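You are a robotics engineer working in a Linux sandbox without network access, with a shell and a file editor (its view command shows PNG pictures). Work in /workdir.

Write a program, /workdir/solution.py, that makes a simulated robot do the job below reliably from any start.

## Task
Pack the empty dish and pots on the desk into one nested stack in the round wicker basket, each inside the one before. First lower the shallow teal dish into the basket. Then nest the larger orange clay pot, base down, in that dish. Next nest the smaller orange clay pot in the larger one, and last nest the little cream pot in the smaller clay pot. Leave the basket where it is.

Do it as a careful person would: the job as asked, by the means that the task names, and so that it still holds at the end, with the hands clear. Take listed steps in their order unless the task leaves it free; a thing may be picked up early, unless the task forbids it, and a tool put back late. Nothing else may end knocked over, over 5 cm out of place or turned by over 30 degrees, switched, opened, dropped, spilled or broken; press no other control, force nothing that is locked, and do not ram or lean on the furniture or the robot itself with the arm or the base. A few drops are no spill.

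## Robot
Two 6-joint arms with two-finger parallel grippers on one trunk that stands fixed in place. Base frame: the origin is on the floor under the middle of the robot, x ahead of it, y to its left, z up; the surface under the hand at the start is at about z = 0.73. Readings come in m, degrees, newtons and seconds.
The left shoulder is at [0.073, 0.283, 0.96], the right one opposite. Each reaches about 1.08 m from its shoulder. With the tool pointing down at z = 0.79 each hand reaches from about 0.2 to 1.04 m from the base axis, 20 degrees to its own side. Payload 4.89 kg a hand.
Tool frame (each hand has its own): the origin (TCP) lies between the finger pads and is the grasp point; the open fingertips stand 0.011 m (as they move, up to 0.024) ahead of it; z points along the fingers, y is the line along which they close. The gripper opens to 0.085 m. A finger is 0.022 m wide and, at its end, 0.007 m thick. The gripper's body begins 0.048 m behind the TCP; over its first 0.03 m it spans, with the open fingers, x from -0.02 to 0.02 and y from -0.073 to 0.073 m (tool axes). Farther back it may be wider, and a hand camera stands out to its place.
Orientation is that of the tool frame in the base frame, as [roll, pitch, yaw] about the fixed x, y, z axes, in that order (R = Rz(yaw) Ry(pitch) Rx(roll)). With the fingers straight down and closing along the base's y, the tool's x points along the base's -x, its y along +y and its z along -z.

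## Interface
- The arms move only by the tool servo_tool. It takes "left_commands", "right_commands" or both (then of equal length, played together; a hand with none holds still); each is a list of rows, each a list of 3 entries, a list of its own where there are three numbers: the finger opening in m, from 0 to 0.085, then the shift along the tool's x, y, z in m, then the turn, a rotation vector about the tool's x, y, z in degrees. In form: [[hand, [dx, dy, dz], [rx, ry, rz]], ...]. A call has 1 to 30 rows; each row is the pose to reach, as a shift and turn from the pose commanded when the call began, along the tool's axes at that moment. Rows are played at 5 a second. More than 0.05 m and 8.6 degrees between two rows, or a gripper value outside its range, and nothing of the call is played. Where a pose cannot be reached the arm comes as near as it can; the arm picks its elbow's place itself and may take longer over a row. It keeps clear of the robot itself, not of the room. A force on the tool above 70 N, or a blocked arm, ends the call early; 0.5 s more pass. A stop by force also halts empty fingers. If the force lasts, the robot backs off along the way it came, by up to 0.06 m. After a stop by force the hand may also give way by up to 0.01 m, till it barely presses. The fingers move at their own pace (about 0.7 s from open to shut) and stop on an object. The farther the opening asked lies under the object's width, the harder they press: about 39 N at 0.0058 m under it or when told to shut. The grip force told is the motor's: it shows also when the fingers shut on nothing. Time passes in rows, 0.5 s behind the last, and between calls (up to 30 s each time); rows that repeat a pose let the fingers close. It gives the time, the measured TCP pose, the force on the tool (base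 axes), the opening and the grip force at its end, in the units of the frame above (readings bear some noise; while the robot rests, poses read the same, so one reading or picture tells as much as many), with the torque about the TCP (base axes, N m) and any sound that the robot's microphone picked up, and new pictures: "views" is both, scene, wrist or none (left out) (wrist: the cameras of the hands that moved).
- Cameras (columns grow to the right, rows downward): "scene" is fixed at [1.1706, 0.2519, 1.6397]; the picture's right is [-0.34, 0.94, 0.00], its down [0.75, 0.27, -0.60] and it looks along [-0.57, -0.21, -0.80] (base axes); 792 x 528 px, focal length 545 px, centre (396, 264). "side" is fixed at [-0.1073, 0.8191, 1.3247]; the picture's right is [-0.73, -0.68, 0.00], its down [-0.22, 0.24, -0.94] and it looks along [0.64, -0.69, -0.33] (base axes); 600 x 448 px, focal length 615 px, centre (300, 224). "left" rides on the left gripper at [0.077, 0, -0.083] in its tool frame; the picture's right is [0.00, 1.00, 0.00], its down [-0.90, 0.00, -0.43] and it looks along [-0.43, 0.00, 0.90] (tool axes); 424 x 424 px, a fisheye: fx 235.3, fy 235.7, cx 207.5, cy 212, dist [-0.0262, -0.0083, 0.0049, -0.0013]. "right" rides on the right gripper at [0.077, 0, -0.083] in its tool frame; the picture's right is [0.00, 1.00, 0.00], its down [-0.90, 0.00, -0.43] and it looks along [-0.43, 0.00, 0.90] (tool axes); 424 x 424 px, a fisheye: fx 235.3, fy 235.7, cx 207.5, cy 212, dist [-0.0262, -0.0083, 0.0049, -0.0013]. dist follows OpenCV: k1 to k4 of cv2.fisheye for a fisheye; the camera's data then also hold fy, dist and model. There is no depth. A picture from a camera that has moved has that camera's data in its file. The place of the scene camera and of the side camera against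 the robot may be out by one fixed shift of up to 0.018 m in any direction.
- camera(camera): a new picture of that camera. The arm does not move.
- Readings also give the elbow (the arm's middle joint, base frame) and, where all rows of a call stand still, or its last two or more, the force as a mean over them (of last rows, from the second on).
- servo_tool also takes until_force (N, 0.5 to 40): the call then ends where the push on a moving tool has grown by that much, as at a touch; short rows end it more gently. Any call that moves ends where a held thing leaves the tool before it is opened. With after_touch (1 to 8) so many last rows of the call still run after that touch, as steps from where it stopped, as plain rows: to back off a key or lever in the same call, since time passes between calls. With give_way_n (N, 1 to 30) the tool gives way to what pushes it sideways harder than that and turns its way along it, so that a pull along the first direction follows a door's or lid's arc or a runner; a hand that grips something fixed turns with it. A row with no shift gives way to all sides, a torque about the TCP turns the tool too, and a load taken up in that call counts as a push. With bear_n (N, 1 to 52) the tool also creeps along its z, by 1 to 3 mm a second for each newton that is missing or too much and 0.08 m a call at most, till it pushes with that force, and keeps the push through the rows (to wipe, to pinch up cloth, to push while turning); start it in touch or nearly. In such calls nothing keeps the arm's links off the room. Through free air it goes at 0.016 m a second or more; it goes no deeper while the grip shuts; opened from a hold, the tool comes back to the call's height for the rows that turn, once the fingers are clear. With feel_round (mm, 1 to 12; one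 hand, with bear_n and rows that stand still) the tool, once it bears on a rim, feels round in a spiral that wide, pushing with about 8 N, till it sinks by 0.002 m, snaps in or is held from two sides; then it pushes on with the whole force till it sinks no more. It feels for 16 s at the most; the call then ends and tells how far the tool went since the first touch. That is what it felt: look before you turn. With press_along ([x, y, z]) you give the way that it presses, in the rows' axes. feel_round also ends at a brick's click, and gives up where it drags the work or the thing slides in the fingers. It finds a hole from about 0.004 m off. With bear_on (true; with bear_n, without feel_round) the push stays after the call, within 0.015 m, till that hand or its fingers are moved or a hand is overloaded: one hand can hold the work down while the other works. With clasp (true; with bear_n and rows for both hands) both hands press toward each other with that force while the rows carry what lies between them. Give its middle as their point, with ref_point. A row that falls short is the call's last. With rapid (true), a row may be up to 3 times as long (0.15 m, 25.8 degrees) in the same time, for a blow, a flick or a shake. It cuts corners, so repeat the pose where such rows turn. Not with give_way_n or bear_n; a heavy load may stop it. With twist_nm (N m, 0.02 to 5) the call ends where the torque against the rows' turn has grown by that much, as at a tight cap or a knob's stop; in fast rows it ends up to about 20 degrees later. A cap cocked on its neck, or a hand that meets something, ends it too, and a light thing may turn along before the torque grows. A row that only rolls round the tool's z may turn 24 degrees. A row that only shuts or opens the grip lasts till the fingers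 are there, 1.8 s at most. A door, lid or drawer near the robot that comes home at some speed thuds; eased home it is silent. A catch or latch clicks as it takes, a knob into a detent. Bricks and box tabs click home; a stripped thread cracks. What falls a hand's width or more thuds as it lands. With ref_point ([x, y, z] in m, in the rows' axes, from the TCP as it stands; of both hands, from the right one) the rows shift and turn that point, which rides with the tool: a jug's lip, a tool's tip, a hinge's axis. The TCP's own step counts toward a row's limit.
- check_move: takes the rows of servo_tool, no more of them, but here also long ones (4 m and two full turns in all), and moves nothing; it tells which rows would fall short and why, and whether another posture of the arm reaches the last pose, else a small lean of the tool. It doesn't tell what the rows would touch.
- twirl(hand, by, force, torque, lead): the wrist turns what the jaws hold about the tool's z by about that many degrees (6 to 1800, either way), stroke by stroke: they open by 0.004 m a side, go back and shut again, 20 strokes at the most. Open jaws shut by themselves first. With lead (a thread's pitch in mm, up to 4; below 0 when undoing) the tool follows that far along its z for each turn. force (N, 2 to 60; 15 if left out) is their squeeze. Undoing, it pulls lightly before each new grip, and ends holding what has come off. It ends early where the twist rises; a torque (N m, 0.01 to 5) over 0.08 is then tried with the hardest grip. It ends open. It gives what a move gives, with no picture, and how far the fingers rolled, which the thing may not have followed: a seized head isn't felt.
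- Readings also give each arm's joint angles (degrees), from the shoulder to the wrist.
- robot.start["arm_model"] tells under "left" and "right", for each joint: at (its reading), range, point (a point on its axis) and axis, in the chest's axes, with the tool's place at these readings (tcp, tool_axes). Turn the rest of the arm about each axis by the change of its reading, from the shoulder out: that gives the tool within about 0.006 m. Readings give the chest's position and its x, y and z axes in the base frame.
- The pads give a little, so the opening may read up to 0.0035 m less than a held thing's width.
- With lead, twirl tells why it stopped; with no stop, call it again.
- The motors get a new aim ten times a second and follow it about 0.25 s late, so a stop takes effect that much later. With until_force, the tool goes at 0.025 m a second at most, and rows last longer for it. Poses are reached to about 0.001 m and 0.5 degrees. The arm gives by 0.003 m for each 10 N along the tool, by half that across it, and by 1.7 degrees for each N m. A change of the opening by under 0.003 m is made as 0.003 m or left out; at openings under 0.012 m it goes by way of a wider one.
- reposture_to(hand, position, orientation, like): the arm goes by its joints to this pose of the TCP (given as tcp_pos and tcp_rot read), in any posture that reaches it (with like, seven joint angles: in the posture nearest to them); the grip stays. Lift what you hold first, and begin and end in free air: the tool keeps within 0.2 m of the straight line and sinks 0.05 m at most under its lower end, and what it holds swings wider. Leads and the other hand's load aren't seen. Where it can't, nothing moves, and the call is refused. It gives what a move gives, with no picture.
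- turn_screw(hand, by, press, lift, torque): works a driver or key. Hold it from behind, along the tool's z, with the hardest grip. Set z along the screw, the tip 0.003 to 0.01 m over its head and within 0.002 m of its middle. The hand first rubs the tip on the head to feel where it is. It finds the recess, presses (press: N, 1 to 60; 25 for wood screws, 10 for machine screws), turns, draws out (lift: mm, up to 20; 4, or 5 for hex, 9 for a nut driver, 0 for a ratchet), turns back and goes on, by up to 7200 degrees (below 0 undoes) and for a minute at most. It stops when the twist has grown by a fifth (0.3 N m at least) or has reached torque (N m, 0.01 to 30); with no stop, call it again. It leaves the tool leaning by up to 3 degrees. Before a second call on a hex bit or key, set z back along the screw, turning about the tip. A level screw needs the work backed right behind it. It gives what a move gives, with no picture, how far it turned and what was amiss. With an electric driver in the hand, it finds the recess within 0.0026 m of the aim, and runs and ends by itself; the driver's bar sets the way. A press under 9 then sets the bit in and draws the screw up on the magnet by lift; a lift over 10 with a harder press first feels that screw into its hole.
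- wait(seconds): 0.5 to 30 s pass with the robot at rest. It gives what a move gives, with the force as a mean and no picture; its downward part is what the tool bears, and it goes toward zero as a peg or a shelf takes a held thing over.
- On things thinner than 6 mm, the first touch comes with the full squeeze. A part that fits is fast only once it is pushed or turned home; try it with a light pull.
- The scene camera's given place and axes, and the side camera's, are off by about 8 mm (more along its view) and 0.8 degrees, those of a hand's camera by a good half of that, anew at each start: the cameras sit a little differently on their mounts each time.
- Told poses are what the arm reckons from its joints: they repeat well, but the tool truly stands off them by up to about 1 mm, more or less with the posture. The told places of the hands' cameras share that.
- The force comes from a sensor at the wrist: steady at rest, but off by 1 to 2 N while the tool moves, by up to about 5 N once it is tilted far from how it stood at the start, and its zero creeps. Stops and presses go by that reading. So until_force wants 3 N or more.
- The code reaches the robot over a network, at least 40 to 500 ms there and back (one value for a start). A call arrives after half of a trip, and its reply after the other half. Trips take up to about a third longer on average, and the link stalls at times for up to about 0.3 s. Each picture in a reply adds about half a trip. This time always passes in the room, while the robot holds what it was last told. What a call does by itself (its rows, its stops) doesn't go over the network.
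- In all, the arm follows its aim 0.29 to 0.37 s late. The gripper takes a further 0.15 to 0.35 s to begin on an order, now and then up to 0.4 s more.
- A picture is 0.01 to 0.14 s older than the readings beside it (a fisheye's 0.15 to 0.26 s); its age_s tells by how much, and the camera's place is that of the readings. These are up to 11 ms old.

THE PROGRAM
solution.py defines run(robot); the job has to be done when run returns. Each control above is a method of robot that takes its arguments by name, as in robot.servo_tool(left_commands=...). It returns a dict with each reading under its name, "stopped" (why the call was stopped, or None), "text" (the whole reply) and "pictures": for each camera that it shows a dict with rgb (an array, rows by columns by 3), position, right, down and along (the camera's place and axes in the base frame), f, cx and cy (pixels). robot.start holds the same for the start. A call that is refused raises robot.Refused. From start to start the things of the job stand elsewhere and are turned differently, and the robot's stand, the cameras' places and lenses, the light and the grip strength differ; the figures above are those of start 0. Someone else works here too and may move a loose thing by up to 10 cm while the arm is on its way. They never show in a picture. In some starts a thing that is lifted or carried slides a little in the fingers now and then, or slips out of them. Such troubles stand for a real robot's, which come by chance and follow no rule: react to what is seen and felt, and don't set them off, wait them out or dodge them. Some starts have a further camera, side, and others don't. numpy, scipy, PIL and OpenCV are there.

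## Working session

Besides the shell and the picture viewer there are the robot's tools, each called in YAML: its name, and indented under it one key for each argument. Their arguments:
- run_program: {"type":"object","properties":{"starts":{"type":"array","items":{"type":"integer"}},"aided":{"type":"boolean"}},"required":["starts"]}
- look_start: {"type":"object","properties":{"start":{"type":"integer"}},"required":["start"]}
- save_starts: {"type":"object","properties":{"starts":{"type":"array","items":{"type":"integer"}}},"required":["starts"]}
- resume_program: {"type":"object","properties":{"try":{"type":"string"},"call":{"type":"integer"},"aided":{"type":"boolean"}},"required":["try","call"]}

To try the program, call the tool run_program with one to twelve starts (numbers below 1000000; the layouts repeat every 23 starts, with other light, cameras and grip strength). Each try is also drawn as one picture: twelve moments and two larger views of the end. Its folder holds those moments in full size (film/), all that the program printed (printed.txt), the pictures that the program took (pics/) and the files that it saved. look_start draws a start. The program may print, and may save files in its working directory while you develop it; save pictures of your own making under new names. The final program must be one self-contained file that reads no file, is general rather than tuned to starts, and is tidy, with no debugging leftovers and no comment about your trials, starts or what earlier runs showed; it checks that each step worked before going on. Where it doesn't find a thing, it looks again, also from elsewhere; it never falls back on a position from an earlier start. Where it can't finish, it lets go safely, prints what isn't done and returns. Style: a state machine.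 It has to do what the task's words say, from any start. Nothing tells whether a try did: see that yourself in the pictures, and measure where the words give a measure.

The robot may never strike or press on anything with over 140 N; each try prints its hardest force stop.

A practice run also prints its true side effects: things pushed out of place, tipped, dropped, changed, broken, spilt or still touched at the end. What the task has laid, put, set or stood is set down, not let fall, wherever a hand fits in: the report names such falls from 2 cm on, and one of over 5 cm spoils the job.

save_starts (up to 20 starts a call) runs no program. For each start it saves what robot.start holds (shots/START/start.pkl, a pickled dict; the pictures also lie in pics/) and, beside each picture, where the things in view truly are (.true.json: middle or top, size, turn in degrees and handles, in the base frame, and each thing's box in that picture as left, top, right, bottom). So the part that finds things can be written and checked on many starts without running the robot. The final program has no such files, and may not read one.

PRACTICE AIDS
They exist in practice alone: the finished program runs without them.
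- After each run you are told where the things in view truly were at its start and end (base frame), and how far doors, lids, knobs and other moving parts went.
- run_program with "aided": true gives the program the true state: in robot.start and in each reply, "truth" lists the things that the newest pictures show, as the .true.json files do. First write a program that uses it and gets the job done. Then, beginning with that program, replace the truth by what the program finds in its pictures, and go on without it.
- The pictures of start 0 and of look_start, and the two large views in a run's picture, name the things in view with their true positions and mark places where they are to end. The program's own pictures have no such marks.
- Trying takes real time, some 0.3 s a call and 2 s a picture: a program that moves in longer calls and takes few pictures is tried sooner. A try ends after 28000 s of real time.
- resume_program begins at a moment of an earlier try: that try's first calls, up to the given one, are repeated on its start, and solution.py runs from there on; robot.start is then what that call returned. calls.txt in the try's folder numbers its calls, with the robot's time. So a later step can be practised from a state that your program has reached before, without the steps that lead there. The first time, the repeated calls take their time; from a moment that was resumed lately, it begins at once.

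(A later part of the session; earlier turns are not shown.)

run_program:
  starts: [100,101,102,103,104,105,106,107,108,109,110,111]
  aided: true

```text
start 100: the program ran to its end; ended at 189 s after 90 calls; force stops 0; side effects: none; picture: runs/018_start100/film.png
truly, at the start (base frame, m): sorting dish middle [0.707, 0.347, 0.748], turned -5.0 degrees; wicker pot middle [0.851, -0.001, 0.766], turned 160.0 degrees; clay flower pot middle [0.66, -0.18, 0.781], turned -90.0 degrees; clay flower pot middle [0.634, 0.178, 0.771], turned -7.0 degrees; brush pot middle [0.616, -0.054, 0.765], turned 90.0 degrees; pencil case middle [0.66, -0.39, 0.759]
truly, at the end (base frame, m): sorting dish middle [0.848, -0.001, 0.753], turned -4.0 degrees; wicker pot middle [0.849, 0.001, 0.766], turned 160.0 degrees; clay flower pot middle [0.849, 0.0, 0.801], turned -66.0 degrees; clay flower pot middle [0.85, 0.003, 0.808], turned -42.0 degrees; brush pot middle [0.85, 0.003, 0.809], turned 88.0 degrees; pencil case middle [0.66, -0.39, 0.759]
truly, parts that move: printer scan key slides from 0 (shut) to 2 (open) mm: -0 at the start, -0 to -0 on the way, -0 at the end; printer copy key slides from 0 (shut) to 2 (open) mm: -0 at the start, -0 to -0 on the way, -0 at the end; printer power key slides from 0 (shut) to 2 (open) mm: -0 at the start, -0 to -0 on the way, -0 at the end; ink hatch turns from 0 (shut) to 95 (open) degrees: -0 at the start, -0 to -0 on the way, -0 at the end; printer output flap turns from 0 (shut) to 90 (open) degrees: 0 at the start, 0 to 0 on the way, 0 at the end; keyboard space key slides from 0 (shut) to 2 (open) mm: -0 at the start, -0 to -0 on the way, -0 at the end; keyboard save key slides from 0 (shut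) to 2 (open) mm: -0 at the start, -0 to -0 on the way, -0 at the end; keyboard z key slides from 0 (shut) to 2 (open) mm: -0 at the start, -0 to -0 on the way, -0 at the end

start 101: the program ran to its end; ended at 185 s after 89 calls; force stops 0; side effects: none; picture: runs/018_start101/film.png
truly, at the start (base frame, m): sorting dish middle [0.873, 0.094, 0.748], turned -156.0 degrees; wicker pot middle [0.853, -0.087, 0.766], turned -174.0 degrees; clay flower pot middle [0.687, -0.282, 0.781], turned 175.0 degrees; clay flower pot middle [0.706, 0.209, 0.771], turned -87.0 degrees; brush pot middle [0.657, -0.115, 0.765], turned -164.0 degrees; pencil case middle [0.66, -0.44, 0.759]; computer mouse middle [0.829, -0.274, 0.747], turned -86.0 degrees; printer scan key middle [0.907, 0.288, 0.922], slid to -0.0 (shut 0.0, open 0.002); printer copy key middle [0.907, 0.324, 0.922], slid to -0.0 (shut 0.0, open 0.002); jotter middle [0.73, -0.655, 0.749], turned -89.0 degrees
truly, at the end (base frame, m): sorting dish middle [0.851, -0.086, 0.753], turned 149.0 degrees; wicker pot middle [0.85, -0.085, 0.766], turned -173.0 degrees; clay flower pot middle [0.852, -0.086, 0.801], turned -171.0 degrees; clay flower pot middle [0.852, -0.085, 0.808], turned -102.0 degrees; brush pot middle [0.852, -0.084, 0.809], turned -142.0 degrees; pencil case middle [0.66, -0.44, 0.759]
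truly, parts that move: printer scan key slides from 0 (shut) to 2 (open) mm: -0 at the start, -0 to -0 on the way, -0 at the end; printer copy key slides from 0 (shut) to 2 (open) mm: -0 at the start, -0 to -0 on the way, -0 at the end; printer power key slides from 0 (shut) to 2 (open) mm: -0 at the start, -0 to -0 on the way, -0 at the end; ink hatch turns from 0 (shut) to 95 (open) degrees: -0 at the start, -0 to -0 on the way, -0 at the end; printer output flap turns from 0 (shut) to 90 (open) degrees: 0 at the start, 0 to 0 on the way, 0 at the end; keyboard space key slides from 0 (shut) to 2 (open) mm: -0 at the start, -0 to -0 on the way, -0 at the end; keyboard z key slides from 0 (shut) to 2 (open) mm: -0 at the start, -0 to -0 on the way, -0 at the end; keyboard print key slides from 0 (shut) to 2 (open) mm: -0 at the start, -0 to -0 on the way, -0 at the end

start 102: the program ran to its end; ended at 208 s after 94 calls; force stops 0; side effects: none; picture: runs/018_start102/film.png
truly, at the start (base frame, m): sorting dish middle [0.918, 0.163, 0.748], turned -122.0 degrees; wicker pot middle [0.723, -0.001, 0.766], turned 70.0 degrees; clay flower pot middle [0.625, -0.195, 0.781], turned -29.0 degrees; clay flower pot middle [0.62, 0.246, 0.771], turned 136.0 degrees; brush pot middle [0.588, 0.082, 0.765], turned -33.0 degrees; printer copy key middle [0.857, 0.374, 0.922], slid to -0.0 (shut 0.0, open 0.002); printer scan key middle [0.857, 0.338, 0.922], slid to -0.0 (shut 0.0, open 0.002); printer power key middle [0.857, 0.41, 0.922], slid to -0.0 (shut 0.0, open 0.002); pencil case middle [0.61, -0.39, 0.759]; ink hatch middle [0.946, 0.365, 0.936], turned to -0.0 degrees (shut 0.0, open 95.0); computer mouse middle [0.779, -0.224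, 0.747], turned -86.0 degrees; printer output flap middle [0.836, 0.535, 0.814], turned to 0.0 degrees (shut 0.0, open 90.0)
truly, at the end (base frame, m): sorting dish middle [0.723, -0.002, 0.753], turned -128.0 degrees; wicker pot middle [0.722, -0.003, 0.766], turned 70.0 degrees; clay flower pot middle [0.722, -0.001, 0.801], turned -20.0 degrees; clay flower pot middle [0.722, 0.0, 0.808], turned 103.0 degrees; brush pot middle [0.722, 0.0, 0.809], turned -26.0 degrees; pencil case middle [0.61, -0.39, 0.759]; jotter middle [0.68, -0.605, 0.749], turned -89.0 degrees; diary middle [0.68, -0.605, 0.736], turned -91.0 degrees
truly, parts that move: printer copy key slides from 0 (shut) to 2 (open) mm: -0 at the start, -0 to -0 on the way, -0 at the end; printer scan key slides from 0 (shut) to 2 (open) mm: -0 at the start, -0 to -0 on the way, -0 at the end; printer power key slides from 0 (shut) to 2 (open) mm: -0 at the start, -0 to -0 on the way, -0 at the end; ink hatch turns from 0 (shut) to 95 (open) degrees: -0 at the start, -0 to -0 on the way, -0 at the end; printer output flap turns from 0 (shut) to 90 (open) degrees: 0 at the start, 0 to 0 on the way, 0 at the end; keyboard space key slides from 0 (shut) to 2 (open) mm: -0 at the start, -0 to -0 on the way, -0 at the end; keyboard z key slides from 0 (shut) to 2 (open) mm: -0 at the start, -0 to -0 on the way, -0 at the end; keyboard save key slides from 0 (shut) to 2 (open) mm: -0 at the start, -0 to -0 on the way, -0 at the end

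start 103: the program ran to its end; ended at 221 s after 104 calls; force stops 0; side effects: none; picture: runs/018_start103/film.png
truly, at the start (base frame, m): sorting dish middle [0.812, 0.121, 0.748], turned -135.0 degrees; wicker pot middle [0.881, -0.082, 0.766], turned -66.0 degrees; clay flower pot middle [0.649, -0.049, 0.781], turned -82.0 degrees; clay flower pot middle [0.798, 0.333, 0.771], turned 18.0 degrees; brush pot middle [0.671, 0.121, 0.765], turned -32.0 degrees; pencil case middle [0.66, -0.39, 0.759]; printer scan key middle [0.907, 0.338, 0.922], slid to -0.0 (shut 0.0, open 0.002)
truly, at the end (base frame, m): sorting dish middle [0.883, -0.092, 0.753], turned -113.0 degrees; wicker pot middle [0.883, -0.092, 0.766], turned -70.0 degrees; clay flower pot middle [0.892, -0.091, 0.8], turned -95.0 degrees; clay flower pot middle [0.81, 0.258, 0.771], turned 9.0 degrees; brush pot middle [0.671, 0.121, 0.765], turned -32.0 degrees; pencil case middle [0.66, -0.39, 0.759]
truly, parts that move: printer scan key slides from 0 (shut) to 2 (open) mm: -0 at the start, -0 to -0 on the way, -0 at the end; printer copy key slides from 0 (shut) to 2 (open) mm: -0 at the start, -0 to -0 on the way, -0 at the end; printer power key slides from 0 (shut) to 2 (open) mm: -0 at the start, -0 to -0 on the way, -0 at the end; ink hatch turns from 0 (shut) to 95 (open) degrees: -0 at the start, -0 to -0 on the way, -0 at the end; printer output flap turns from 0 (shut) to 90 (open) degrees: 0 at the start, 0 to 0 on the way, 0 at the end; keyboard space key slides from 0 (shut) to 2 (open) mm: -0 at the start, -0 to -0 on the way, -0 at the end; keyboard save key slides from 0 (shut) to 2 (open) mm: -0 at the start, -0 to -0 on the way, -0 at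 the end; keyboard z key slides from 0 (shut) to 2 (open) mm: -0 at the start, -0 to -0 on the way, -0 at the end

start 104: the program ran to its end; ended at 187 s after 87 calls; force stops 0; side effects: none; picture: runs/018_start104/film.png
truly, at the start (base frame, m): sorting dish middle [0.884, 0.133, 0.748], turned 57.0 degrees; wicker pot middle [0.816, -0.054, 0.766], turned 93.0 degrees; clay flower pot middle [0.591, -0.176, 0.781], turned -87.0 degrees; clay flower pot middle [0.649, 0.247, 0.771], turned 166.0 degrees; brush pot middle [0.729, 0.098, 0.765], turned 31.0 degrees; computer mouse middle [0.779, -0.274, 0.747], turned -86.0 degrees; pencil case middle [0.61, -0.44, 0.759]; printer scan key middle [0.857, 0.288, 0.922], slid to -0.0 (shut 0.0, open 0.002); printer copy key middle [0.857, 0.324, 0.922], slid to -0.0 (shut 0.0, open 0.002); printer power key middle [0.857, 0.36, 0.922], slid to -0.0 (shut 0.0, open 0.002)
truly, at the end (base frame, m): sorting dish middle [0.815, -0.05, 0.753], turned -6.0 degrees; wicker pot middle [0.815, -0.049, 0.766], turned 92.0 degrees; clay flower pot middle [0.816, -0.053, 0.801], turned -77.0 degrees; clay flower pot middle [0.816, -0.052, 0.798], turned 148.0 degrees; brush pot middle [0.815, -0.053, 0.799], turned 16.0 degrees; pencil case middle [0.61, -0.44, 0.759]
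truly, parts that move: printer scan key slides from 0 (shut) to 2 (open) mm: -0 at the start, -0 to -0 on the way, -0 at the end; printer copy key slides from 0 (shut) to 2 (open) mm: -0 at the start, -0 to -0 on the way, -0 at the end; printer power key slides from 0 (shut) to 2 (open) mm: -0 at the start, -0 to -0 on the way, -0 at the end; ink hatch turns from 0 (shut) to 95 (open) degrees: -0 at the start, -0 to -0 on the way, -0 at the end; printer output flap turns from 0 (shut) to 90 (open) degrees: 0 at the start, 0 to 0 on the way, 0 at the end; keyboard space key slides from 0 (shut) to 2 (open) mm: -0 at the start, -0 to -0 on the way, -0 at the end; keyboard z key slides from 0 (shut) to 2 (open) mm: -0 at the start, -0 to -0 on the way, -0 at the end; keyboard print key slides from 0 (shut) to 2 (open) mm: -0 at the start, -0 to -0 on the way, -0 at the end

start 105: the program ran to its end; ended at 274 s after 154 calls; force stops 0; side effects: none; picture: runs/018_start105/film.png
truly, at the start (base frame, m): sorting dish middle [0.882, 0.162, 0.748], turned -149.0 degrees; wicker pot middle [0.869, -0.02, 0.766], turned 12.0 degrees; clay flower pot middle [0.64, -0.117, 0.781], turned 6.0 degrees; clay flower pot middle [0.755, 0.343, 0.771], turned -45.0 degrees; brush pot middle [0.69, 0.153, 0.765], turned -85.0 degrees; pencil case middle [0.66, -0.39, 0.759]; computer mouse middle [0.829, -0.224, 0.747], turned -86.0 degrees
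truly, at the end (base frame, m): sorting dish middle [0.865, -0.025, 0.753], turned -127.0 degrees; wicker pot middle [0.865, -0.024, 0.765], turned 12.0 degrees; clay flower pot middle [0.865, -0.016, 0.799], turned -12.0 degrees; clay flower pot middle [0.865, -0.017, 0.796], turned -56.0 degrees; brush pot middle [0.865, -0.016, 0.797], turned -84.0 degrees; pencil case middle [0.66, -0.39, 0.759]
truly, parts that move: printer scan key slides from 0 (shut) to 2 (open) mm: -0 at the start, -0 to -0 on the way, -0 at the end; printer copy key slides from 0 (shut) to 2 (open) mm: -0 at the start, -0 to -0 on the way, -0 at the end; printer power key slides from 0 (shut) to 2 (open) mm: -0 at the start, -0 to -0 on the way, -0 at the end; ink hatch turns from 0 (shut) to 95 (open) degrees: -0 at the start, -0 to -0 on the way, -0 at the end; printer output flap turns from 0 (shut) to 90 (open) degrees: 0 at the start, 0 to 0 on the way, 0 at the end; keyboard space key slides from 0 (shut) to 2 (open) mm: -0 at the start, -0 to -0 on the way, -0 at the end; keyboard save key slides from 0 (shut) to 2 (open) mm: -0 at the start, -0 to -0 on the way, -0 at the end; keyboard z key slides from 0 (shut) to 2 (open) mm: -0 at the start, -0 to -0 on the way, -0 at the end

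start 106: the program ran to its end; ended at 207 s after 89 calls; force stops 0; side effects: none; picture: runs/018_start106/film.png
truly, at the start (base frame, m): sorting dish middle [0.669, 0.258, 0.748], turned -73.0 degrees; wicker pot middle [0.775, -0.088, 0.766], turned -103.0 degrees; clay flower pot middle [0.61, -0.18, 0.781], turned -90.0 degrees; clay flower pot middle [0.654, 0.415, 0.771], turned -96.0 degrees; brush pot middle [0.67, 0.053, 0.765], turned 92.0 degrees; printer copy key middle [0.857, 0.374, 0.922], slid to -0.0 (shut 0.0, open 0.002); printer scan key middle [0.857, 0.338, 0.922], slid to -0.0 (shut 0.0, open 0.002); printer power key middle [0.857, 0.41, 0.922], slid to -0.0 (shut 0.0, open 0.002); ink hatch middle [0.946, 0.365, 0.936], turned to -0.0 degrees (shut 0.0, open 95.0); printer output flap middle [0.836, 0.535, 0.814], turned to 0.0 degrees (shut 0.0, open 90.0); pencil case middle [0.61, -0.39, 0.759]; computer mouse middle [0.779, -0.224, 0.747], turned -86.0 degrees; water bill middle [0.992, 0.604, 0.936], its own corners [[0.887, 0.456, 0.936], [1.097, 0.455, 0.936], [1.097, 0.752, 0.936], [0.887, 0.752, 0.936]], 100% lying open; scanner lid middle [0.992, 0.604, 0.929], turned to -0.0 degrees (shut 0.0, open 80.0); shopping note middle [1.084, 0.351, 0.961], its own corners [[1.019, 0.435, 0.928], [1.019, 0.267, 0.994], [1.149, 0.268, 0.994], [1.149, 0.435, 0.927]], 95% lying open
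truly, at the end (base frame, m): sorting dish middle [0.775, -0.091, 0.753], turned -97.0 degrees; wicker pot middle [0.775, -0.092, 0.766], turned -102.0 degrees; clay flower pot middle [0.774, -0.092, 0.801], turned -86.0 degrees; clay flower pot middle [0.772, -0.091, 0.808], turned -157.0 degrees; brush pot middle [0.772, -0.091, 0.809], turned 82.0 degrees; pencil case middle [0.61, -0.39, 0.759]; jotter middle [0.68, -0.605, 0.749], turned -89.0 degrees
truly, parts that move: printer copy key slides from 0 (shut) to 2 (open) mm: -0 at the start, -0 to -0 on the way, -0 at the end; printer scan key slides from 0 (shut) to 2 (open) mm: -0 at the start, -0 to -0 on the way, -0 at the end; printer power key slides from 0 (shut) to 2 (open) mm: -0 at the start, -0 to -0 on the way, -0 at the end; ink hatch turns from 0 (shut) to 95 (open) degrees: -0 at the start, -0 to -0 on the way, -0 at the end; printer output flap turns from 0 (shut) to 90 (open) degrees: 0 at the start, 0 to 0 on the way, 0 at the end; scanner lid turns from 0 (shut) to 80 (open) degrees: -0 at the start, -0 to -0 on the way, -0 at the end; keyboard space key slides from 0 (shut) to 2 (open) mm: -0 at the start, -0 to -0 on the way, -0 at the end; keyboard z key slides from 0 (shut) to 2 (open) mm: -0 at the start, -0 to -0 on the way, -0 at the end

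start 107: the program ran to its end; ended at 227 s after 92 calls; force stops 0; side effects: none; picture: runs/018_start107/film.png
truly, at the start (base frame, m): sorting dish middle [0.759, 0.231, 0.748], turned -101.0 degrees; wicker pot middle [0.818, 0.063, 0.766], turned 165.0 degrees; clay flower pot middle [0.687, -0.12, 0.781], turned -20.0 degrees; clay flower pot middle [0.688, 0.398, 0.771], turned -110.0 degrees; brush pot middle [0.645, 0.078, 0.765], turned -49.0 degrees; printer copy key middle [0.907, 0.424, 0.922], slid to -0.0 (shut 0.0, open 0.002); printer power key middle [0.907, 0.46, 0.922], slid to -0.0 (shut 0.0, open 0.002); printer scan key middle [0.907, 0.388, 0.922], slid to -0.0 (shut 0.0, open 0.002); pencil case middle [0.66, -0.34, 0.759]; computer mouse middle [0.829, -0.174, 0.747], turned -86.0 degrees; ink hatch middle [0.996, 0.415, 0.936], turned to -0.0 degrees (shut 0.0, open 95.0); printer output flap middle [0.886, 0.585, 0.814], turned to 0.0 degrees (shut 0.0, open 90.0)
truly, at the end (base frame, m): sorting dish middle [0.818, 0.06, 0.753], turned -63.0 degrees; wicker pot middle [0.817, 0.059, 0.766], turned 165.0 degrees; clay flower pot middle [0.818, 0.062, 0.801], turned -14.0 degrees; clay flower pot middle [0.82, 0.06, 0.807], turned -112.0 degrees; brush pot middle [0.82, 0.061, 0.809], turned -54.0 degrees; pencil case middle [0.66, -0.34, 0.759]
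truly, parts that move: printer copy key slides from 0 (shut) to 2 (open) mm: -0 at the start, -0 to -0 on the way, -0 at the end; printer power key slides from 0 (shut) to 2 (open) mm: -0 at the start, -0 to -0 on the way, -0 at the end; printer scan key slides from 0 (shut) to 2 (open) mm: -0 at the start, -0 to -0 on the way, -0 at the end; ink hatch turns from 0 (shut) to 95 (open) degrees: -0 at the start, -0 to -0 on the way, -0 at the end; printer output flap turns from 0 (shut) to 90 (open) degrees: 0 at the start, 0 to 0 on the way, 0 at the end; keyboard space key slides from 0 (shut) to 2 (open) mm: -0 at the start, -0 to -0 on the way, -0 at the end; keyboard save key slides from 0 (shut) to 2 (open) mm: -0 at the start, -0 to -0 on the way, -0 at the end; keyboard z key slides from 0 (shut) to 2 (open) mm: -0 at the start, -0 to -0 on the way, -0 at the end

start 108: the program ran to its end; ended at 205 s after 91 calls; force stops 0; side effects: none; picture: runs/018_start108/film.png
truly, at the start (base frame, m): sorting dish middle [0.723, 0.174, 0.748], turned -166.0 degrees; wicker pot middle [0.75, 0.0, 0.766], turned -90.0 degrees; clay flower pot middle [0.593, -0.021, 0.781], turned 16.0 degrees; clay flower pot middle [0.623, 0.34, 0.771], turned -18.0 degrees; brush pot middle [0.729, -0.118, 0.765], turned 140.0 degrees; printer power key middle [0.857, 0.41, 0.922], slid to -0.0 (shut 0.0, open 0.002); printer copy key middle [0.857, 0.374, 0.922], slid to -0.0 (shut 0.0, open 0.002); printer scan key middle [0.857, 0.338, 0.922], slid to -0.0 (shut 0.0, open 0.002); printer output flap middle [0.836, 0.535, 0.814], turned to 0.0 degrees (shut 0.0, open 90.0); ink hatch middle [0.946, 0.365, 0.936], turned to -0.0 degrees (shut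 0.0, open 95.0); water bill middle [0.992, 0.604, 0.936], its own corners [[0.887, 0.456, 0.936], [1.097, 0.455, 0.936], [1.097, 0.752, 0.936], [0.887, 0.752, 0.936]], 100% lying open; pencil case middle [0.61, -0.39, 0.759]; scanner lid middle [0.992, 0.604, 0.929], turned to -0.0 degrees (shut 0.0, open 80.0)
truly, at the end (base frame, m): sorting dish middle [0.748, 0.007, 0.753], turned 158.0 degrees; wicker pot middle [0.747, 0.008, 0.766], turned -89.0 degrees; clay flower pot middle [0.743, 0.004, 0.8], turned 30.0 degrees; clay flower pot middle [0.741, 0.006, 0.807], turned -41.0 degrees; brush pot middle [0.741, 0.005, 0.808], turned 100.0 degrees; pencil case middle [0.61, -0.39, 0.759]; jotter middle [0.68, -0.605, 0.749], turned -89.0 degrees; diary middle [0.68, -0.605, 0.736], turned -91.0 degrees
truly, parts that move: printer power key slides from 0 (shut) to 2 (open) mm: -0 at the start, -0 to -0 on the way, -0 at the end; printer copy key slides from 0 (shut) to 2 (open) mm: -0 at the start, -0 to -0 on the way, -0 at the end; printer scan key slides from 0 (shut) to 2 (open) mm: -0 at the start, -0 to -0 on the way, -0 at the end; printer output flap turns from 0 (shut) to 90 (open) degrees: 0 at the start, 0 to 0 on the way, 0 at the end; ink hatch turns from 0 (shut) to 95 (open) degrees: -0 at the start, -0 to -0 on the way, -0 at the end; scanner lid turns from 0 (shut) to 80 (open) degrees: -0 at the start, -0 to -0 on the way, -0 at the end; keyboard space key slides from 0 (shut) to 2 (open) mm: -0 at the start, -0 to -0 on the way, -0 at the end; keyboard z key slides from 0 (shut) to 2 (open) mm: -0 at the start, -0 to -0 on the way, -0 at the end

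start 109: the program ran to its end; ended at 289 s after 137 calls; force stops 0; side effects: none; picture: runs/018_start109/film.png
truly, at the start (base frame, m): sorting dish middle [0.762, 0.332, 0.748], turned -164.0 degrees; wicker pot middle [0.905, -0.043, 0.766], turned 46.0 degrees; clay flower pot middle [0.716, -0.201, 0.781], turned 160.0 degrees; clay flower pot middle [0.69, 0.2, 0.771], turned -90.0 degrees; brush pot middle [0.793, 0.128, 0.765], turned 132.0 degrees; pencil case middle [0.71, -0.39, 0.759]; computer mouse middle [0.879, -0.224, 0.747], turned -86.0 degrees
truly, at the end (base frame, m): sorting dish middle [0.905, -0.037, 0.753], turned -172.0 degrees; wicker pot middle [0.903, -0.037, 0.765], turned 45.0 degrees; clay flower pot middle [0.899, -0.043, 0.799], turned 160.0 degrees; clay flower pot middle [0.896, -0.046, 0.805], turned -133.0 degrees; brush pot middle [0.895, -0.047, 0.806], turned 118.0 degrees; pencil case middle [0.71, -0.39, 0.759]
truly, parts that move: printer scan key slides from 0 (shut) to 2 (open) mm: -0 at the start, -0 to -0 on the way, -0 at the end; printer copy key slides from 0 (shut) to 2 (open) mm: -0 at the start, -0 to -0 on the way, -0 at the end; printer power key slides from 0 (shut) to 2 (open) mm: -0 at the start, -0 to -0 on the way, -0 at the end; ink hatch turns from 0 (shut) to 95 (open) degrees: -0 at the start, -0 to -0 on the way, -0 at the end; printer output flap turns from 0 (shut) to 90 (open) degrees: 0 at the start, 0 to 0 on the way, 0 at the end; keyboard mail key slides from 0 (shut) to 2 (open) mm: -0 at the start, -0 to -0 on the way, -0 at the end; keyboard print key slides from 0 (shut) to 2 (open) mm: -0 at the start, -0 to -0 on the way, -0 at the end; keyboard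 space key slides from 0 (shut) to 2 (open) mm: -0 at the start, -0 to -0 on the way, -0 at the end

start 110: the program ran to its end; ended at 181 s after 89 calls; force stops 0; side effects: none; picture: runs/018_start110/film.png
truly, at the start (base frame, m): sorting dish middle [0.738, 0.308, 0.748], turned 73.0 degrees; wicker pot middle [0.777, 0.005, 0.766], turned 135.0 degrees; clay flower pot middle [0.644, -0.171, 0.781], turned 89.0 degrees; clay flower pot middle [0.608, 0.17, 0.771], turned 85.0 degrees; brush pot middle [0.595, 0.058, 0.765], turned -92.0 degrees; pencil case middle [0.61, -0.39, 0.759]; printer scan key middle [0.857, 0.338, 0.922], slid to -0.0 (shut 0.0, open 0.002); computer mouse middle [0.779, -0.224, 0.747], turned -86.0 degrees; printer copy key middle [0.857, 0.374, 0.922], slid to -0.0 (shut 0.0, open 0.002)
truly, at the end (base frame, m): sorting dish middle [0.782, 0.004, 0.753], turned 23.0 degrees; wicker pot middle [0.782, 0.004, 0.766], turned 133.0 degrees; clay flower pot middle [0.782, 0.004, 0.801], turned 97.0 degrees; clay flower pot middle [0.782, 0.004, 0.798], turned 52.0 degrees; brush pot middle [0.782, 0.004, 0.799], turned -110.0 degrees; pencil case middle [0.61, -0.39, 0.759]; jotter middle [0.68, -0.605, 0.749], turned -89.0 degrees
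truly, parts that move: printer scan key slides from 0 (shut) to 2 (open) mm: -0 at the start, -0 to -0 on the way, -0 at the end; printer copy key slides from 0 (shut) to 2 (open) mm: -0 at the start, -0 to -0 on the way, -0 at the end; printer power key slides from 0 (shut) to 2 (open) mm: -0 at the start, -0 to -0 on the way, -0 at the end; ink hatch turns from 0 (shut) to 95 (open) degrees: -0 at the start, -0 to -0 on the way, -0 at the end; printer output flap turns from 0 (shut) to 90 (open) degrees: 0 at the start, 0 to 0 on the way, 0 at the end; keyboard space key slides from 0 (shut) to 2 (open) mm: -0 at the start, -0 to -0 on the way, -0 at the end; keyboard z key slides from 0 (shut) to 2 (open) mm: -0 at the start, -0 to -0 on the way, -0 at the end; keyboard save key slides from 0 (shut) to 2 (open) mm: -0 at the start, -0 to -0 on the way, -0 at the end

start 111: the program ran to its end; ended at 211 s after 89 calls; force stops 0; side effects: none; picture: runs/018_start111/film.png
truly, at the start (base frame, m): sorting dish middle [0.771, 0.196, 0.748], turned 97.0 degrees; wicker pot middle [0.863, -0.087, 0.766], turned -3.0 degrees; clay flower pot middle [0.704, -0.087, 0.781], turned 87.0 degrees; clay flower pot middle [0.697, 0.329, 0.771], turned -178.0 degrees; brush pot middle [0.613, 0.039, 0.765], turned -2.0 degrees; pencil case middle [0.66, -0.39, 0.759]; printer scan key middle [0.907, 0.338, 0.922], slid to -0.0 (shut 0.0, open 0.002); printer copy key middle [0.907, 0.374, 0.922], slid to -0.0 (shut 0.0, open 0.002); printer power key middle [0.907, 0.41, 0.922], slid to -0.0 (shut 0.0, open 0.002); computer mouse middle [0.829, -0.224, 0.747], turned -86.0 degrees
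truly, at the end (base frame, m): sorting dish middle [0.863, -0.088, 0.753], turned 98.0 degrees; wicker pot middle [0.862, -0.089, 0.766], turned -4.0 degrees; clay flower pot middle [0.863, -0.085, 0.801], turned 69.0 degrees; clay flower pot middle [0.863, -0.084, 0.808], turned -170.0 degrees; brush pot middle [0.864, -0.084, 0.809], turned -27.0 degrees; pencil case middle [0.66, -0.39, 0.759]
truly, parts that move: printer scan key slides from 0 (shut) to 2 (open) mm: -0 at the start, -0 to -0 on the way, -0 at the end; printer copy key slides from 0 (shut) to 2 (open) mm: -0 at the start, -0 to -0 on the way, -0 at the end; printer power key slides from 0 (shut) to 2 (open) mm: -0 at the start, -0 to -0 on the way, -0 at the end; ink hatch turns from 0 (shut) to 95 (open) degrees: -0 at the start, -0 to -0 on the way, -0 at the end; printer output flap turns from 0 (shut) to 90 (open) degrees: 0 at the start, 0 to 0 on the way, 0 at the end; keyboard space key slides from 0 (shut) to 2 (open) mm: -0 at the start, -0 to -0 on the way, -0 at the end; keyboard save key slides from 0 (shut) to 2 (open) mm: -0 at the start, -0 to -0 on the way, -0 at the end; keyboard z key slides from 0 (shut) to 2 (open) mm: -0 at the start, -0 to -0 on the way, -0 at the end
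```

```bash
cd /workdir && python3 dev/summ.py 018 && cat runs/018_start103/log.txt | cut -c1-230
```

```text
018_start100 ['90', '188.9'] D14/t0 L0/t5 S27/t2 C26/t2 | aim:L:4:q0.41 lift:C:3:q0.71
018_start101 ['89', '184.8'] D14/t0 L0/t1 S25/t1 C23/t1 | aim:S:5:q0.80 aim:S:6:q0.86
018_start102 ['94', '208.3'] D15/t0 L0/t1 S23/t3 C23/t3 | approach:D:1:q0.09 aim:S:5:q0.90
       teal dish: it has been moved
018_start103 ['104', '220.5'] D14/t0 L0/t2 | aim:S:8:q0.92 aim:S:7:q0.95 aim:L:5:q1.00 aim:S:7:q0.95 aim:L:5:q1.00 aim:S:7:q0.95 aim:L:7:q0.97 aim:S:7:q0.95 aim:L:9:q0.87 aim:S:6:q0.95 aim:L:10:q0.89 aim:S:7:q0.97 aim:L:11:q0.88 aim:S:6:q0.95 aim:L:11:q0.84 aim:S:6:q0.97 aim:L:10:q0.87
       smaller clay pot: it caught on the way down
       smaller clay pot: it caught on the way down
       smaller clay pot: it caught on the way down
       smaller clay pot: it caught on the way down
       smaller clay pot: it caught on the way down
       smaller clay pot: it caught on the way down
       smaller clay pot: it caught on the way down
       smaller clay pot: it caught on the way down
       smaller clay pot: too many attempts to aim
       Not nested: smaller clay pot, cream pot (too many attempts to aim).
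018_start104 ['87', '186.8'] D14/t0 L0/t2 S34/t7 C21/t5 | 
018_start105 ['154', '274.0'] D14/t0 L0/t2 S35/t17 C27/t16 | check:L:12:q0.79
       cream pot: it caught on the way down
       cream pot: it caught on the way down
       cream pot: it caught on the way down
       cream pot: it caught on the way down
       cream pot: it sits askew
       cream pot: the fingers met something
       cream pot: the fingers met something
       cream pot: the fingers met something
       cream pot: the fingers met something
       cream pot: the fingers met something
       cream pot: the fingers met something
       cream pot: the fingers met something
       cream pot: the fingers met something
       cream pot: too many attempts to plan
       Not nested: cream pot (too many attempts to plan).
018_start106 ['89', '207.2'] D14/t0 L0/t1 S25/t4 C25/t3 | 
018_start107 ['92', '226.3'] D14/t0 L0/t0 S20/t5 C24/t5 | 
       larger clay pot: it has been moved
018_start108 ['91', '205.3'] D14/t0 L0/t1 S25/t3 C26/t12 | aim:C:1:q0.68 aim:S:8:q0.46 aim:C:1:q0.68 aim:S:10:q0.46 check:S:5:qNone
018_start109 ['137', '289.1'] D14/t0 L0/t1 S26/t16 C25/t17 | check:S:6:q1.00 check:L:11:q0.80 aim:S:5:q1.00 check:S:5:qNone
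       cream pot: it sits askew
       cream pot: the fingers met something
       cream pot: the fingers met something
       cream pot: the fingers met something
       cream pot: the fingers met something
       cream pot: the fingers met something
       cream pot: the fingers met something
       cream pot: the fingers met something
       cream pot: the fingers met something
       cream pot: too many attempts to plan
       Not nested: cream pot (too many attempts to plan).
018_start110 ['89', '181.2'] D14/t0 L5/t4 S38/t0 C22/t0 | 
018_start111 ['89', '210.8'] D15/t0 L0/t0 S26/t5 C27/t5 | 
 19  43.6 survey   B [0.881, -0.082, 0.766] t0 err[-2, 1, -1] t0 | D [0.812, 0.121, 0.748] t0 err[-1, 0, 0] t0 | L [0.649, -0.049, 0.781] t0 err[-1, 1, 0] t0 | S [0.798, 0.333, 0.771] t0 err[-2, 1, 0] t0 | C [0.671, 0.121, 0.765] 
 19  43.6 plan      w85.3 f[0, -1, 0] right cost 0.22 side 1 tooltilt 30 roll 43 hosts 1
 24  60.7 approach D [0.812, 0.121, 0.748] t0 err[-1, 0, 0] t0 q1.00/0.81 w25.6 f[0, 1, 1] 
 26  65.6 grip     D [0.811, 0.121, 0.749] t1 err[0, 0, -1] t0 w4.7 f[1, 2, 3] 
 28  67.6 lift     D [0.81, 0.12, 0.773] t1 err[0, 1, -1] t1 q0.97/0.63 w4.7 f[0, 1, -2] 
 29  72.2 carry    D [0.879, -0.087, 0.849] t28 err[0, 1, 3] t28 w3.6 f[0, 0, -2] 
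 31  73.9 aim      D [0.88, -0.085, 0.852] t27 err[-2, 0, 0] t28 q0.97/0.63 | B [0.881, -0.082, 0.766] t0 err[-1, 1, -1] t0 q0.95/0.56 w3.6 f[0, 0, -2] 
 33  78.5 lower    D [0.881, -0.085, 0.767] t26 err[0, 0, 0] t26 q0.98/0.63 | B [0.881, -0.081, 0.766] t0 err[-1, 0, -1] t0 w3.6 f[0, 0, -1] dz -1.7
 36  85.0 release  D [0.88, -0.089, 0.753] t0 err[1, 4, 14] t26 | B [0.88, -0.09, 0.766] t0 err[0, 9, -1] t0 w13.0 f[0, 0, -1] 
 37  85.0 check    D [0.88, -0.089, 0.753] t0 err[1, 1, -3] t1 q1.00/0.92 | B [0.88, -0.09, 0.766] t0 err[2, 0, -1] t0 q0.98/0.78 w13.0 f[0, 0, -1] 
 37  85.0 plan      w13.0 f[0, 0, -1] right cost 0.00 side 1 tooltilt 15 roll 1 hosts 2
 41  90.5 approach L [0.649, -0.049, 0.781] t0 err[0, 2, 0] t0 q1.00/0.88 w36.0 f[-1, 0, 1] 
 43  95.4 grip     L [0.649, -0.046, 0.782] t1 err[0, -1, -1] t0 w13.7 f[-1, 0, 1] 
 45  97.3 lift     L [0.649, -0.048, 0.805] t3 err[-1, 1, 0] t1 q0.94/0.77 w13.7 f[0, 1, -3] 
 46 102.0 carry    L [0.881, -0.09, 0.871] t2 err[0, 1, 0] t0 w13.7 f[0, 1, -2] 
 48 103.6 aim      L [0.881, -0.088, 0.871] t2 err[-1, 1, 0] t0 q0.94/0.77 | D [0.88, -0.089, 0.753] t0 err[0, 1, -3] t1 q1.00/0.56 w13.7 f[0, 1, -3] 
 50 107.7 lower    L [0.88, -0.088, 0.801] t2 err[-1, 0, 0] t0 q0.67/0.77 | D [0.88, -0.089, 0.753] t0 err[0, 1, -3] t1 w13.7 f[0, 1, -1] dz 3.5
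 53 114.3 release  L [0.88, -0.088, 0.801] t2 err[-1, 0, 0] t0 | D [0.88, -0.089, 0.753] t0 err[0, 1, -3] t1 w32.0 f[0, 1, -1] 
 54 114.3 check    L [0.88, -0.088, 0.801] t2 err[1, 2, -1] t2 q1.00/0.91 | D [0.88, -0.089, 0.753] t0 err[0, 2, -3] t1 w32.0 f[0, 1, -1] 
 54 114.3 plan      w32.0 f[0, 1, -1] left cost 0.76 side -1 tooltilt 15 roll -19 hosts 3
 59 127.5 approach S [0.798, 0.333, 0.771] t0 err[0, 1, 0] t0 q1.00/0.89 w29.9 f[0, 1, 0] 
 61 132.5 grip     S [0.797, 0.333, 0.771] t0 err[1, 1, 0] t0 w11.2 f[1, 1, 0] 
 63 134.5 lift     S [0.796, 0.334, 0.793] t3 err[0, 1, 0] t3 q1.00/0.74 w11.2 f[1, 0, -2] 
 64 140.7 carry    S [0.887, -0.093, 0.904] t13 err[-6, 7, 8] t2 w5.0 f[1, 0, -2] 
 66 142.4 aim      S [0.886, -0.093, 0.905] t13 err[-5, 8, 5] t2 q0.92/0.34 | L [0.88, -0.088, 0.801] t2 err[1, 2, -1] t2 q1.00/0.61 w5.0 f[0, 1, -3] 
smaller clay pot: it caught on the way down
 68 148.4 lower    S [0.887, -0.093, 0.905] t13 err[-6, 7, 5] t2 | L [0.883, -0.09, 0.801] t6 err[-2, 4, -1] t2 w4.7 f[0, 0, -2] dz 104.1
 70 150.1 aim      S [0.894, -0.096, 0.904] t12 err[-5, 7, 6] t2 q0.95/0.35 | L [0.883, -0.09, 0.801] t6 err[5, 0, -1] t2 q1.00/0.57 w4.7 f[0, 1, -2] 
 72 151.7 aim      S [0.892, -0.097, 0.905] t12 err[-5, 7, 5] t2 q0.95/0.35 | L [0.883, -0.09, 0.801] t6 err[5, 0, -1] t2 q1.00/0.60 w4.7 f[1, 1, -2] 
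smaller clay pot: it caught on the way down
 74 157.5 lower    S [0.892, -0.097, 0.904] t11 err[-5, 7, 7] t2 | L [0.885, -0.091, 0.8] t10 err[3, 1, 0] t2 w5.0 f[1, 0, -2] dz 104.2
 76 159.1 aim      S [0.897, -0.1, 0.905] t11 err[-5, 7, 6] t2 q0.95/0.35 | L [0.885, -0.091, 0.8] t10 err[7, -2, 0] t2 q0.97/0.56 w5.0 f[0, 0, -2] 
smaller clay pot: it caught on the way down
 78 164.8 lower    S [0.896, -0.1, 0.906] t11 err[-4, 7, 6] t3 | L [0.888, -0.093, 0.8] t14 err[4, 0, 0] t2 w5.0 f[1, 0, -3] dz 104.9
 80 166.5 aim      S [0.901, -0.102, 0.904] t10 err[-4, 7, 5] t2 q0.95/0.36 | L [0.888, -0.093, 0.8] t14 err[9, -3, 0] t2 q0.87/0.57 w5.0 f[1, 0, -2] 
smaller clay pot: it caught on the way down
 82 172.0 lower    S [0.901, -0.102, 0.904] t10 err[-4, 6, 6] t2 | L [0.89, -0.095, 0.8] t16 err[7, -1, 0] t2 w5.0 f[0, 0, -2] dz 103.8
 84 173.7 aim      S [0.905, -0.105, 0.905] t10 err[-4, 6, 5] t2 q0.95/0.35 | L [0.89, -0.095, 0.8] t16 err[10, -4, 0] t2 q0.89/0.57 w5.0 f[0, 1, -2] 
smaller clay pot: it caught on the way down
 86 179.1 lower    S [0.905, -0.105, 0.905] t10 err[-5, 6, 5] t2 | L [0.89, -0.095, 0.8] t16 err[10, -4, 0] t2 w5.0 f[2, 1, -3] dz 103.5
 88 180.7 aim      S [0.905, -0.107, 0.906] t10 err[-4, 7, 5] t2 q0.97/0.35 | L [0.89, -0.095, 0.8] t16 err[11, -5, 0] t2 q0.88/0.60 w5.0 f[1, 1, -3] 
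smaller clay pot: it caught on the way down
 90 186.0 lower    S [0.904, -0.107, 0.907] t11 err[-3, 7, 3] t2 | L [0.89, -0.095, 0.8] t16 err[11, -5, 0] t2 w4.7 f[0, 0, -3] dz 104.3
 92 187.6 aim      S [0.904, -0.106, 0.906] t10 err[-3, 6, 4] t2 q0.95/0.37 | L [0.89, -0.095, 0.8] t16 err[11, -5, 0] t2 q0.84/0.59 w4.7 f[1, 0, -2] 
smaller clay pot: it caught on the way down
 94 192.9 lower    S [0.904, -0.107, 0.907] t11 err[-4, 7, 3] t2 | L [0.891, -0.096, 0.8] t17 err[10, -4, 0] t2 w4.7 f[1, 0, -3] dz 104.0
 96 194.7 aim      S [0.904, -0.106, 0.906] t10 err[-4, 6, 4] t2 q0.97/0.36 | L [0.891, -0.096, 0.8] t17 err[10, -5, 0] t2 q0.87/0.57 w4.7 f[1, 0, -1] 
smaller clay pot: it caught on the way down
 98 200.9 lower    S [0.904, -0.106, 0.906] t10 err[-4, 6, 4] t2 | L [0.891, -0.096, 0.8] t17 err[10, -5, 0] t2 w4.7 f[0, 1, -2] dz 104.1
smaller clay pot: too many attempts to aim
103 216.1 give_up  S [0.81, 0.258, 0.771] t0 err[-6, 6, 8] t0 w16.9 f[1, 0, 0] 
104 220.5 finish   B [0.883, -0.092, 0.766] t0 err[17, -12, -1] t0 | D [0.883, -0.092, 0.753] t0 err[18, -10, -3] t1 | L [0.892, -0.091, 0.8] t14 err[9, -10, 0] t2 | S [0.81, 0.258, 0.771] t0 err[-6, 6, 8] t0 | C [0.671, 0.121, 0.
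Not nested: smaller clay pot, cream pot (too many attempts to aim).
```

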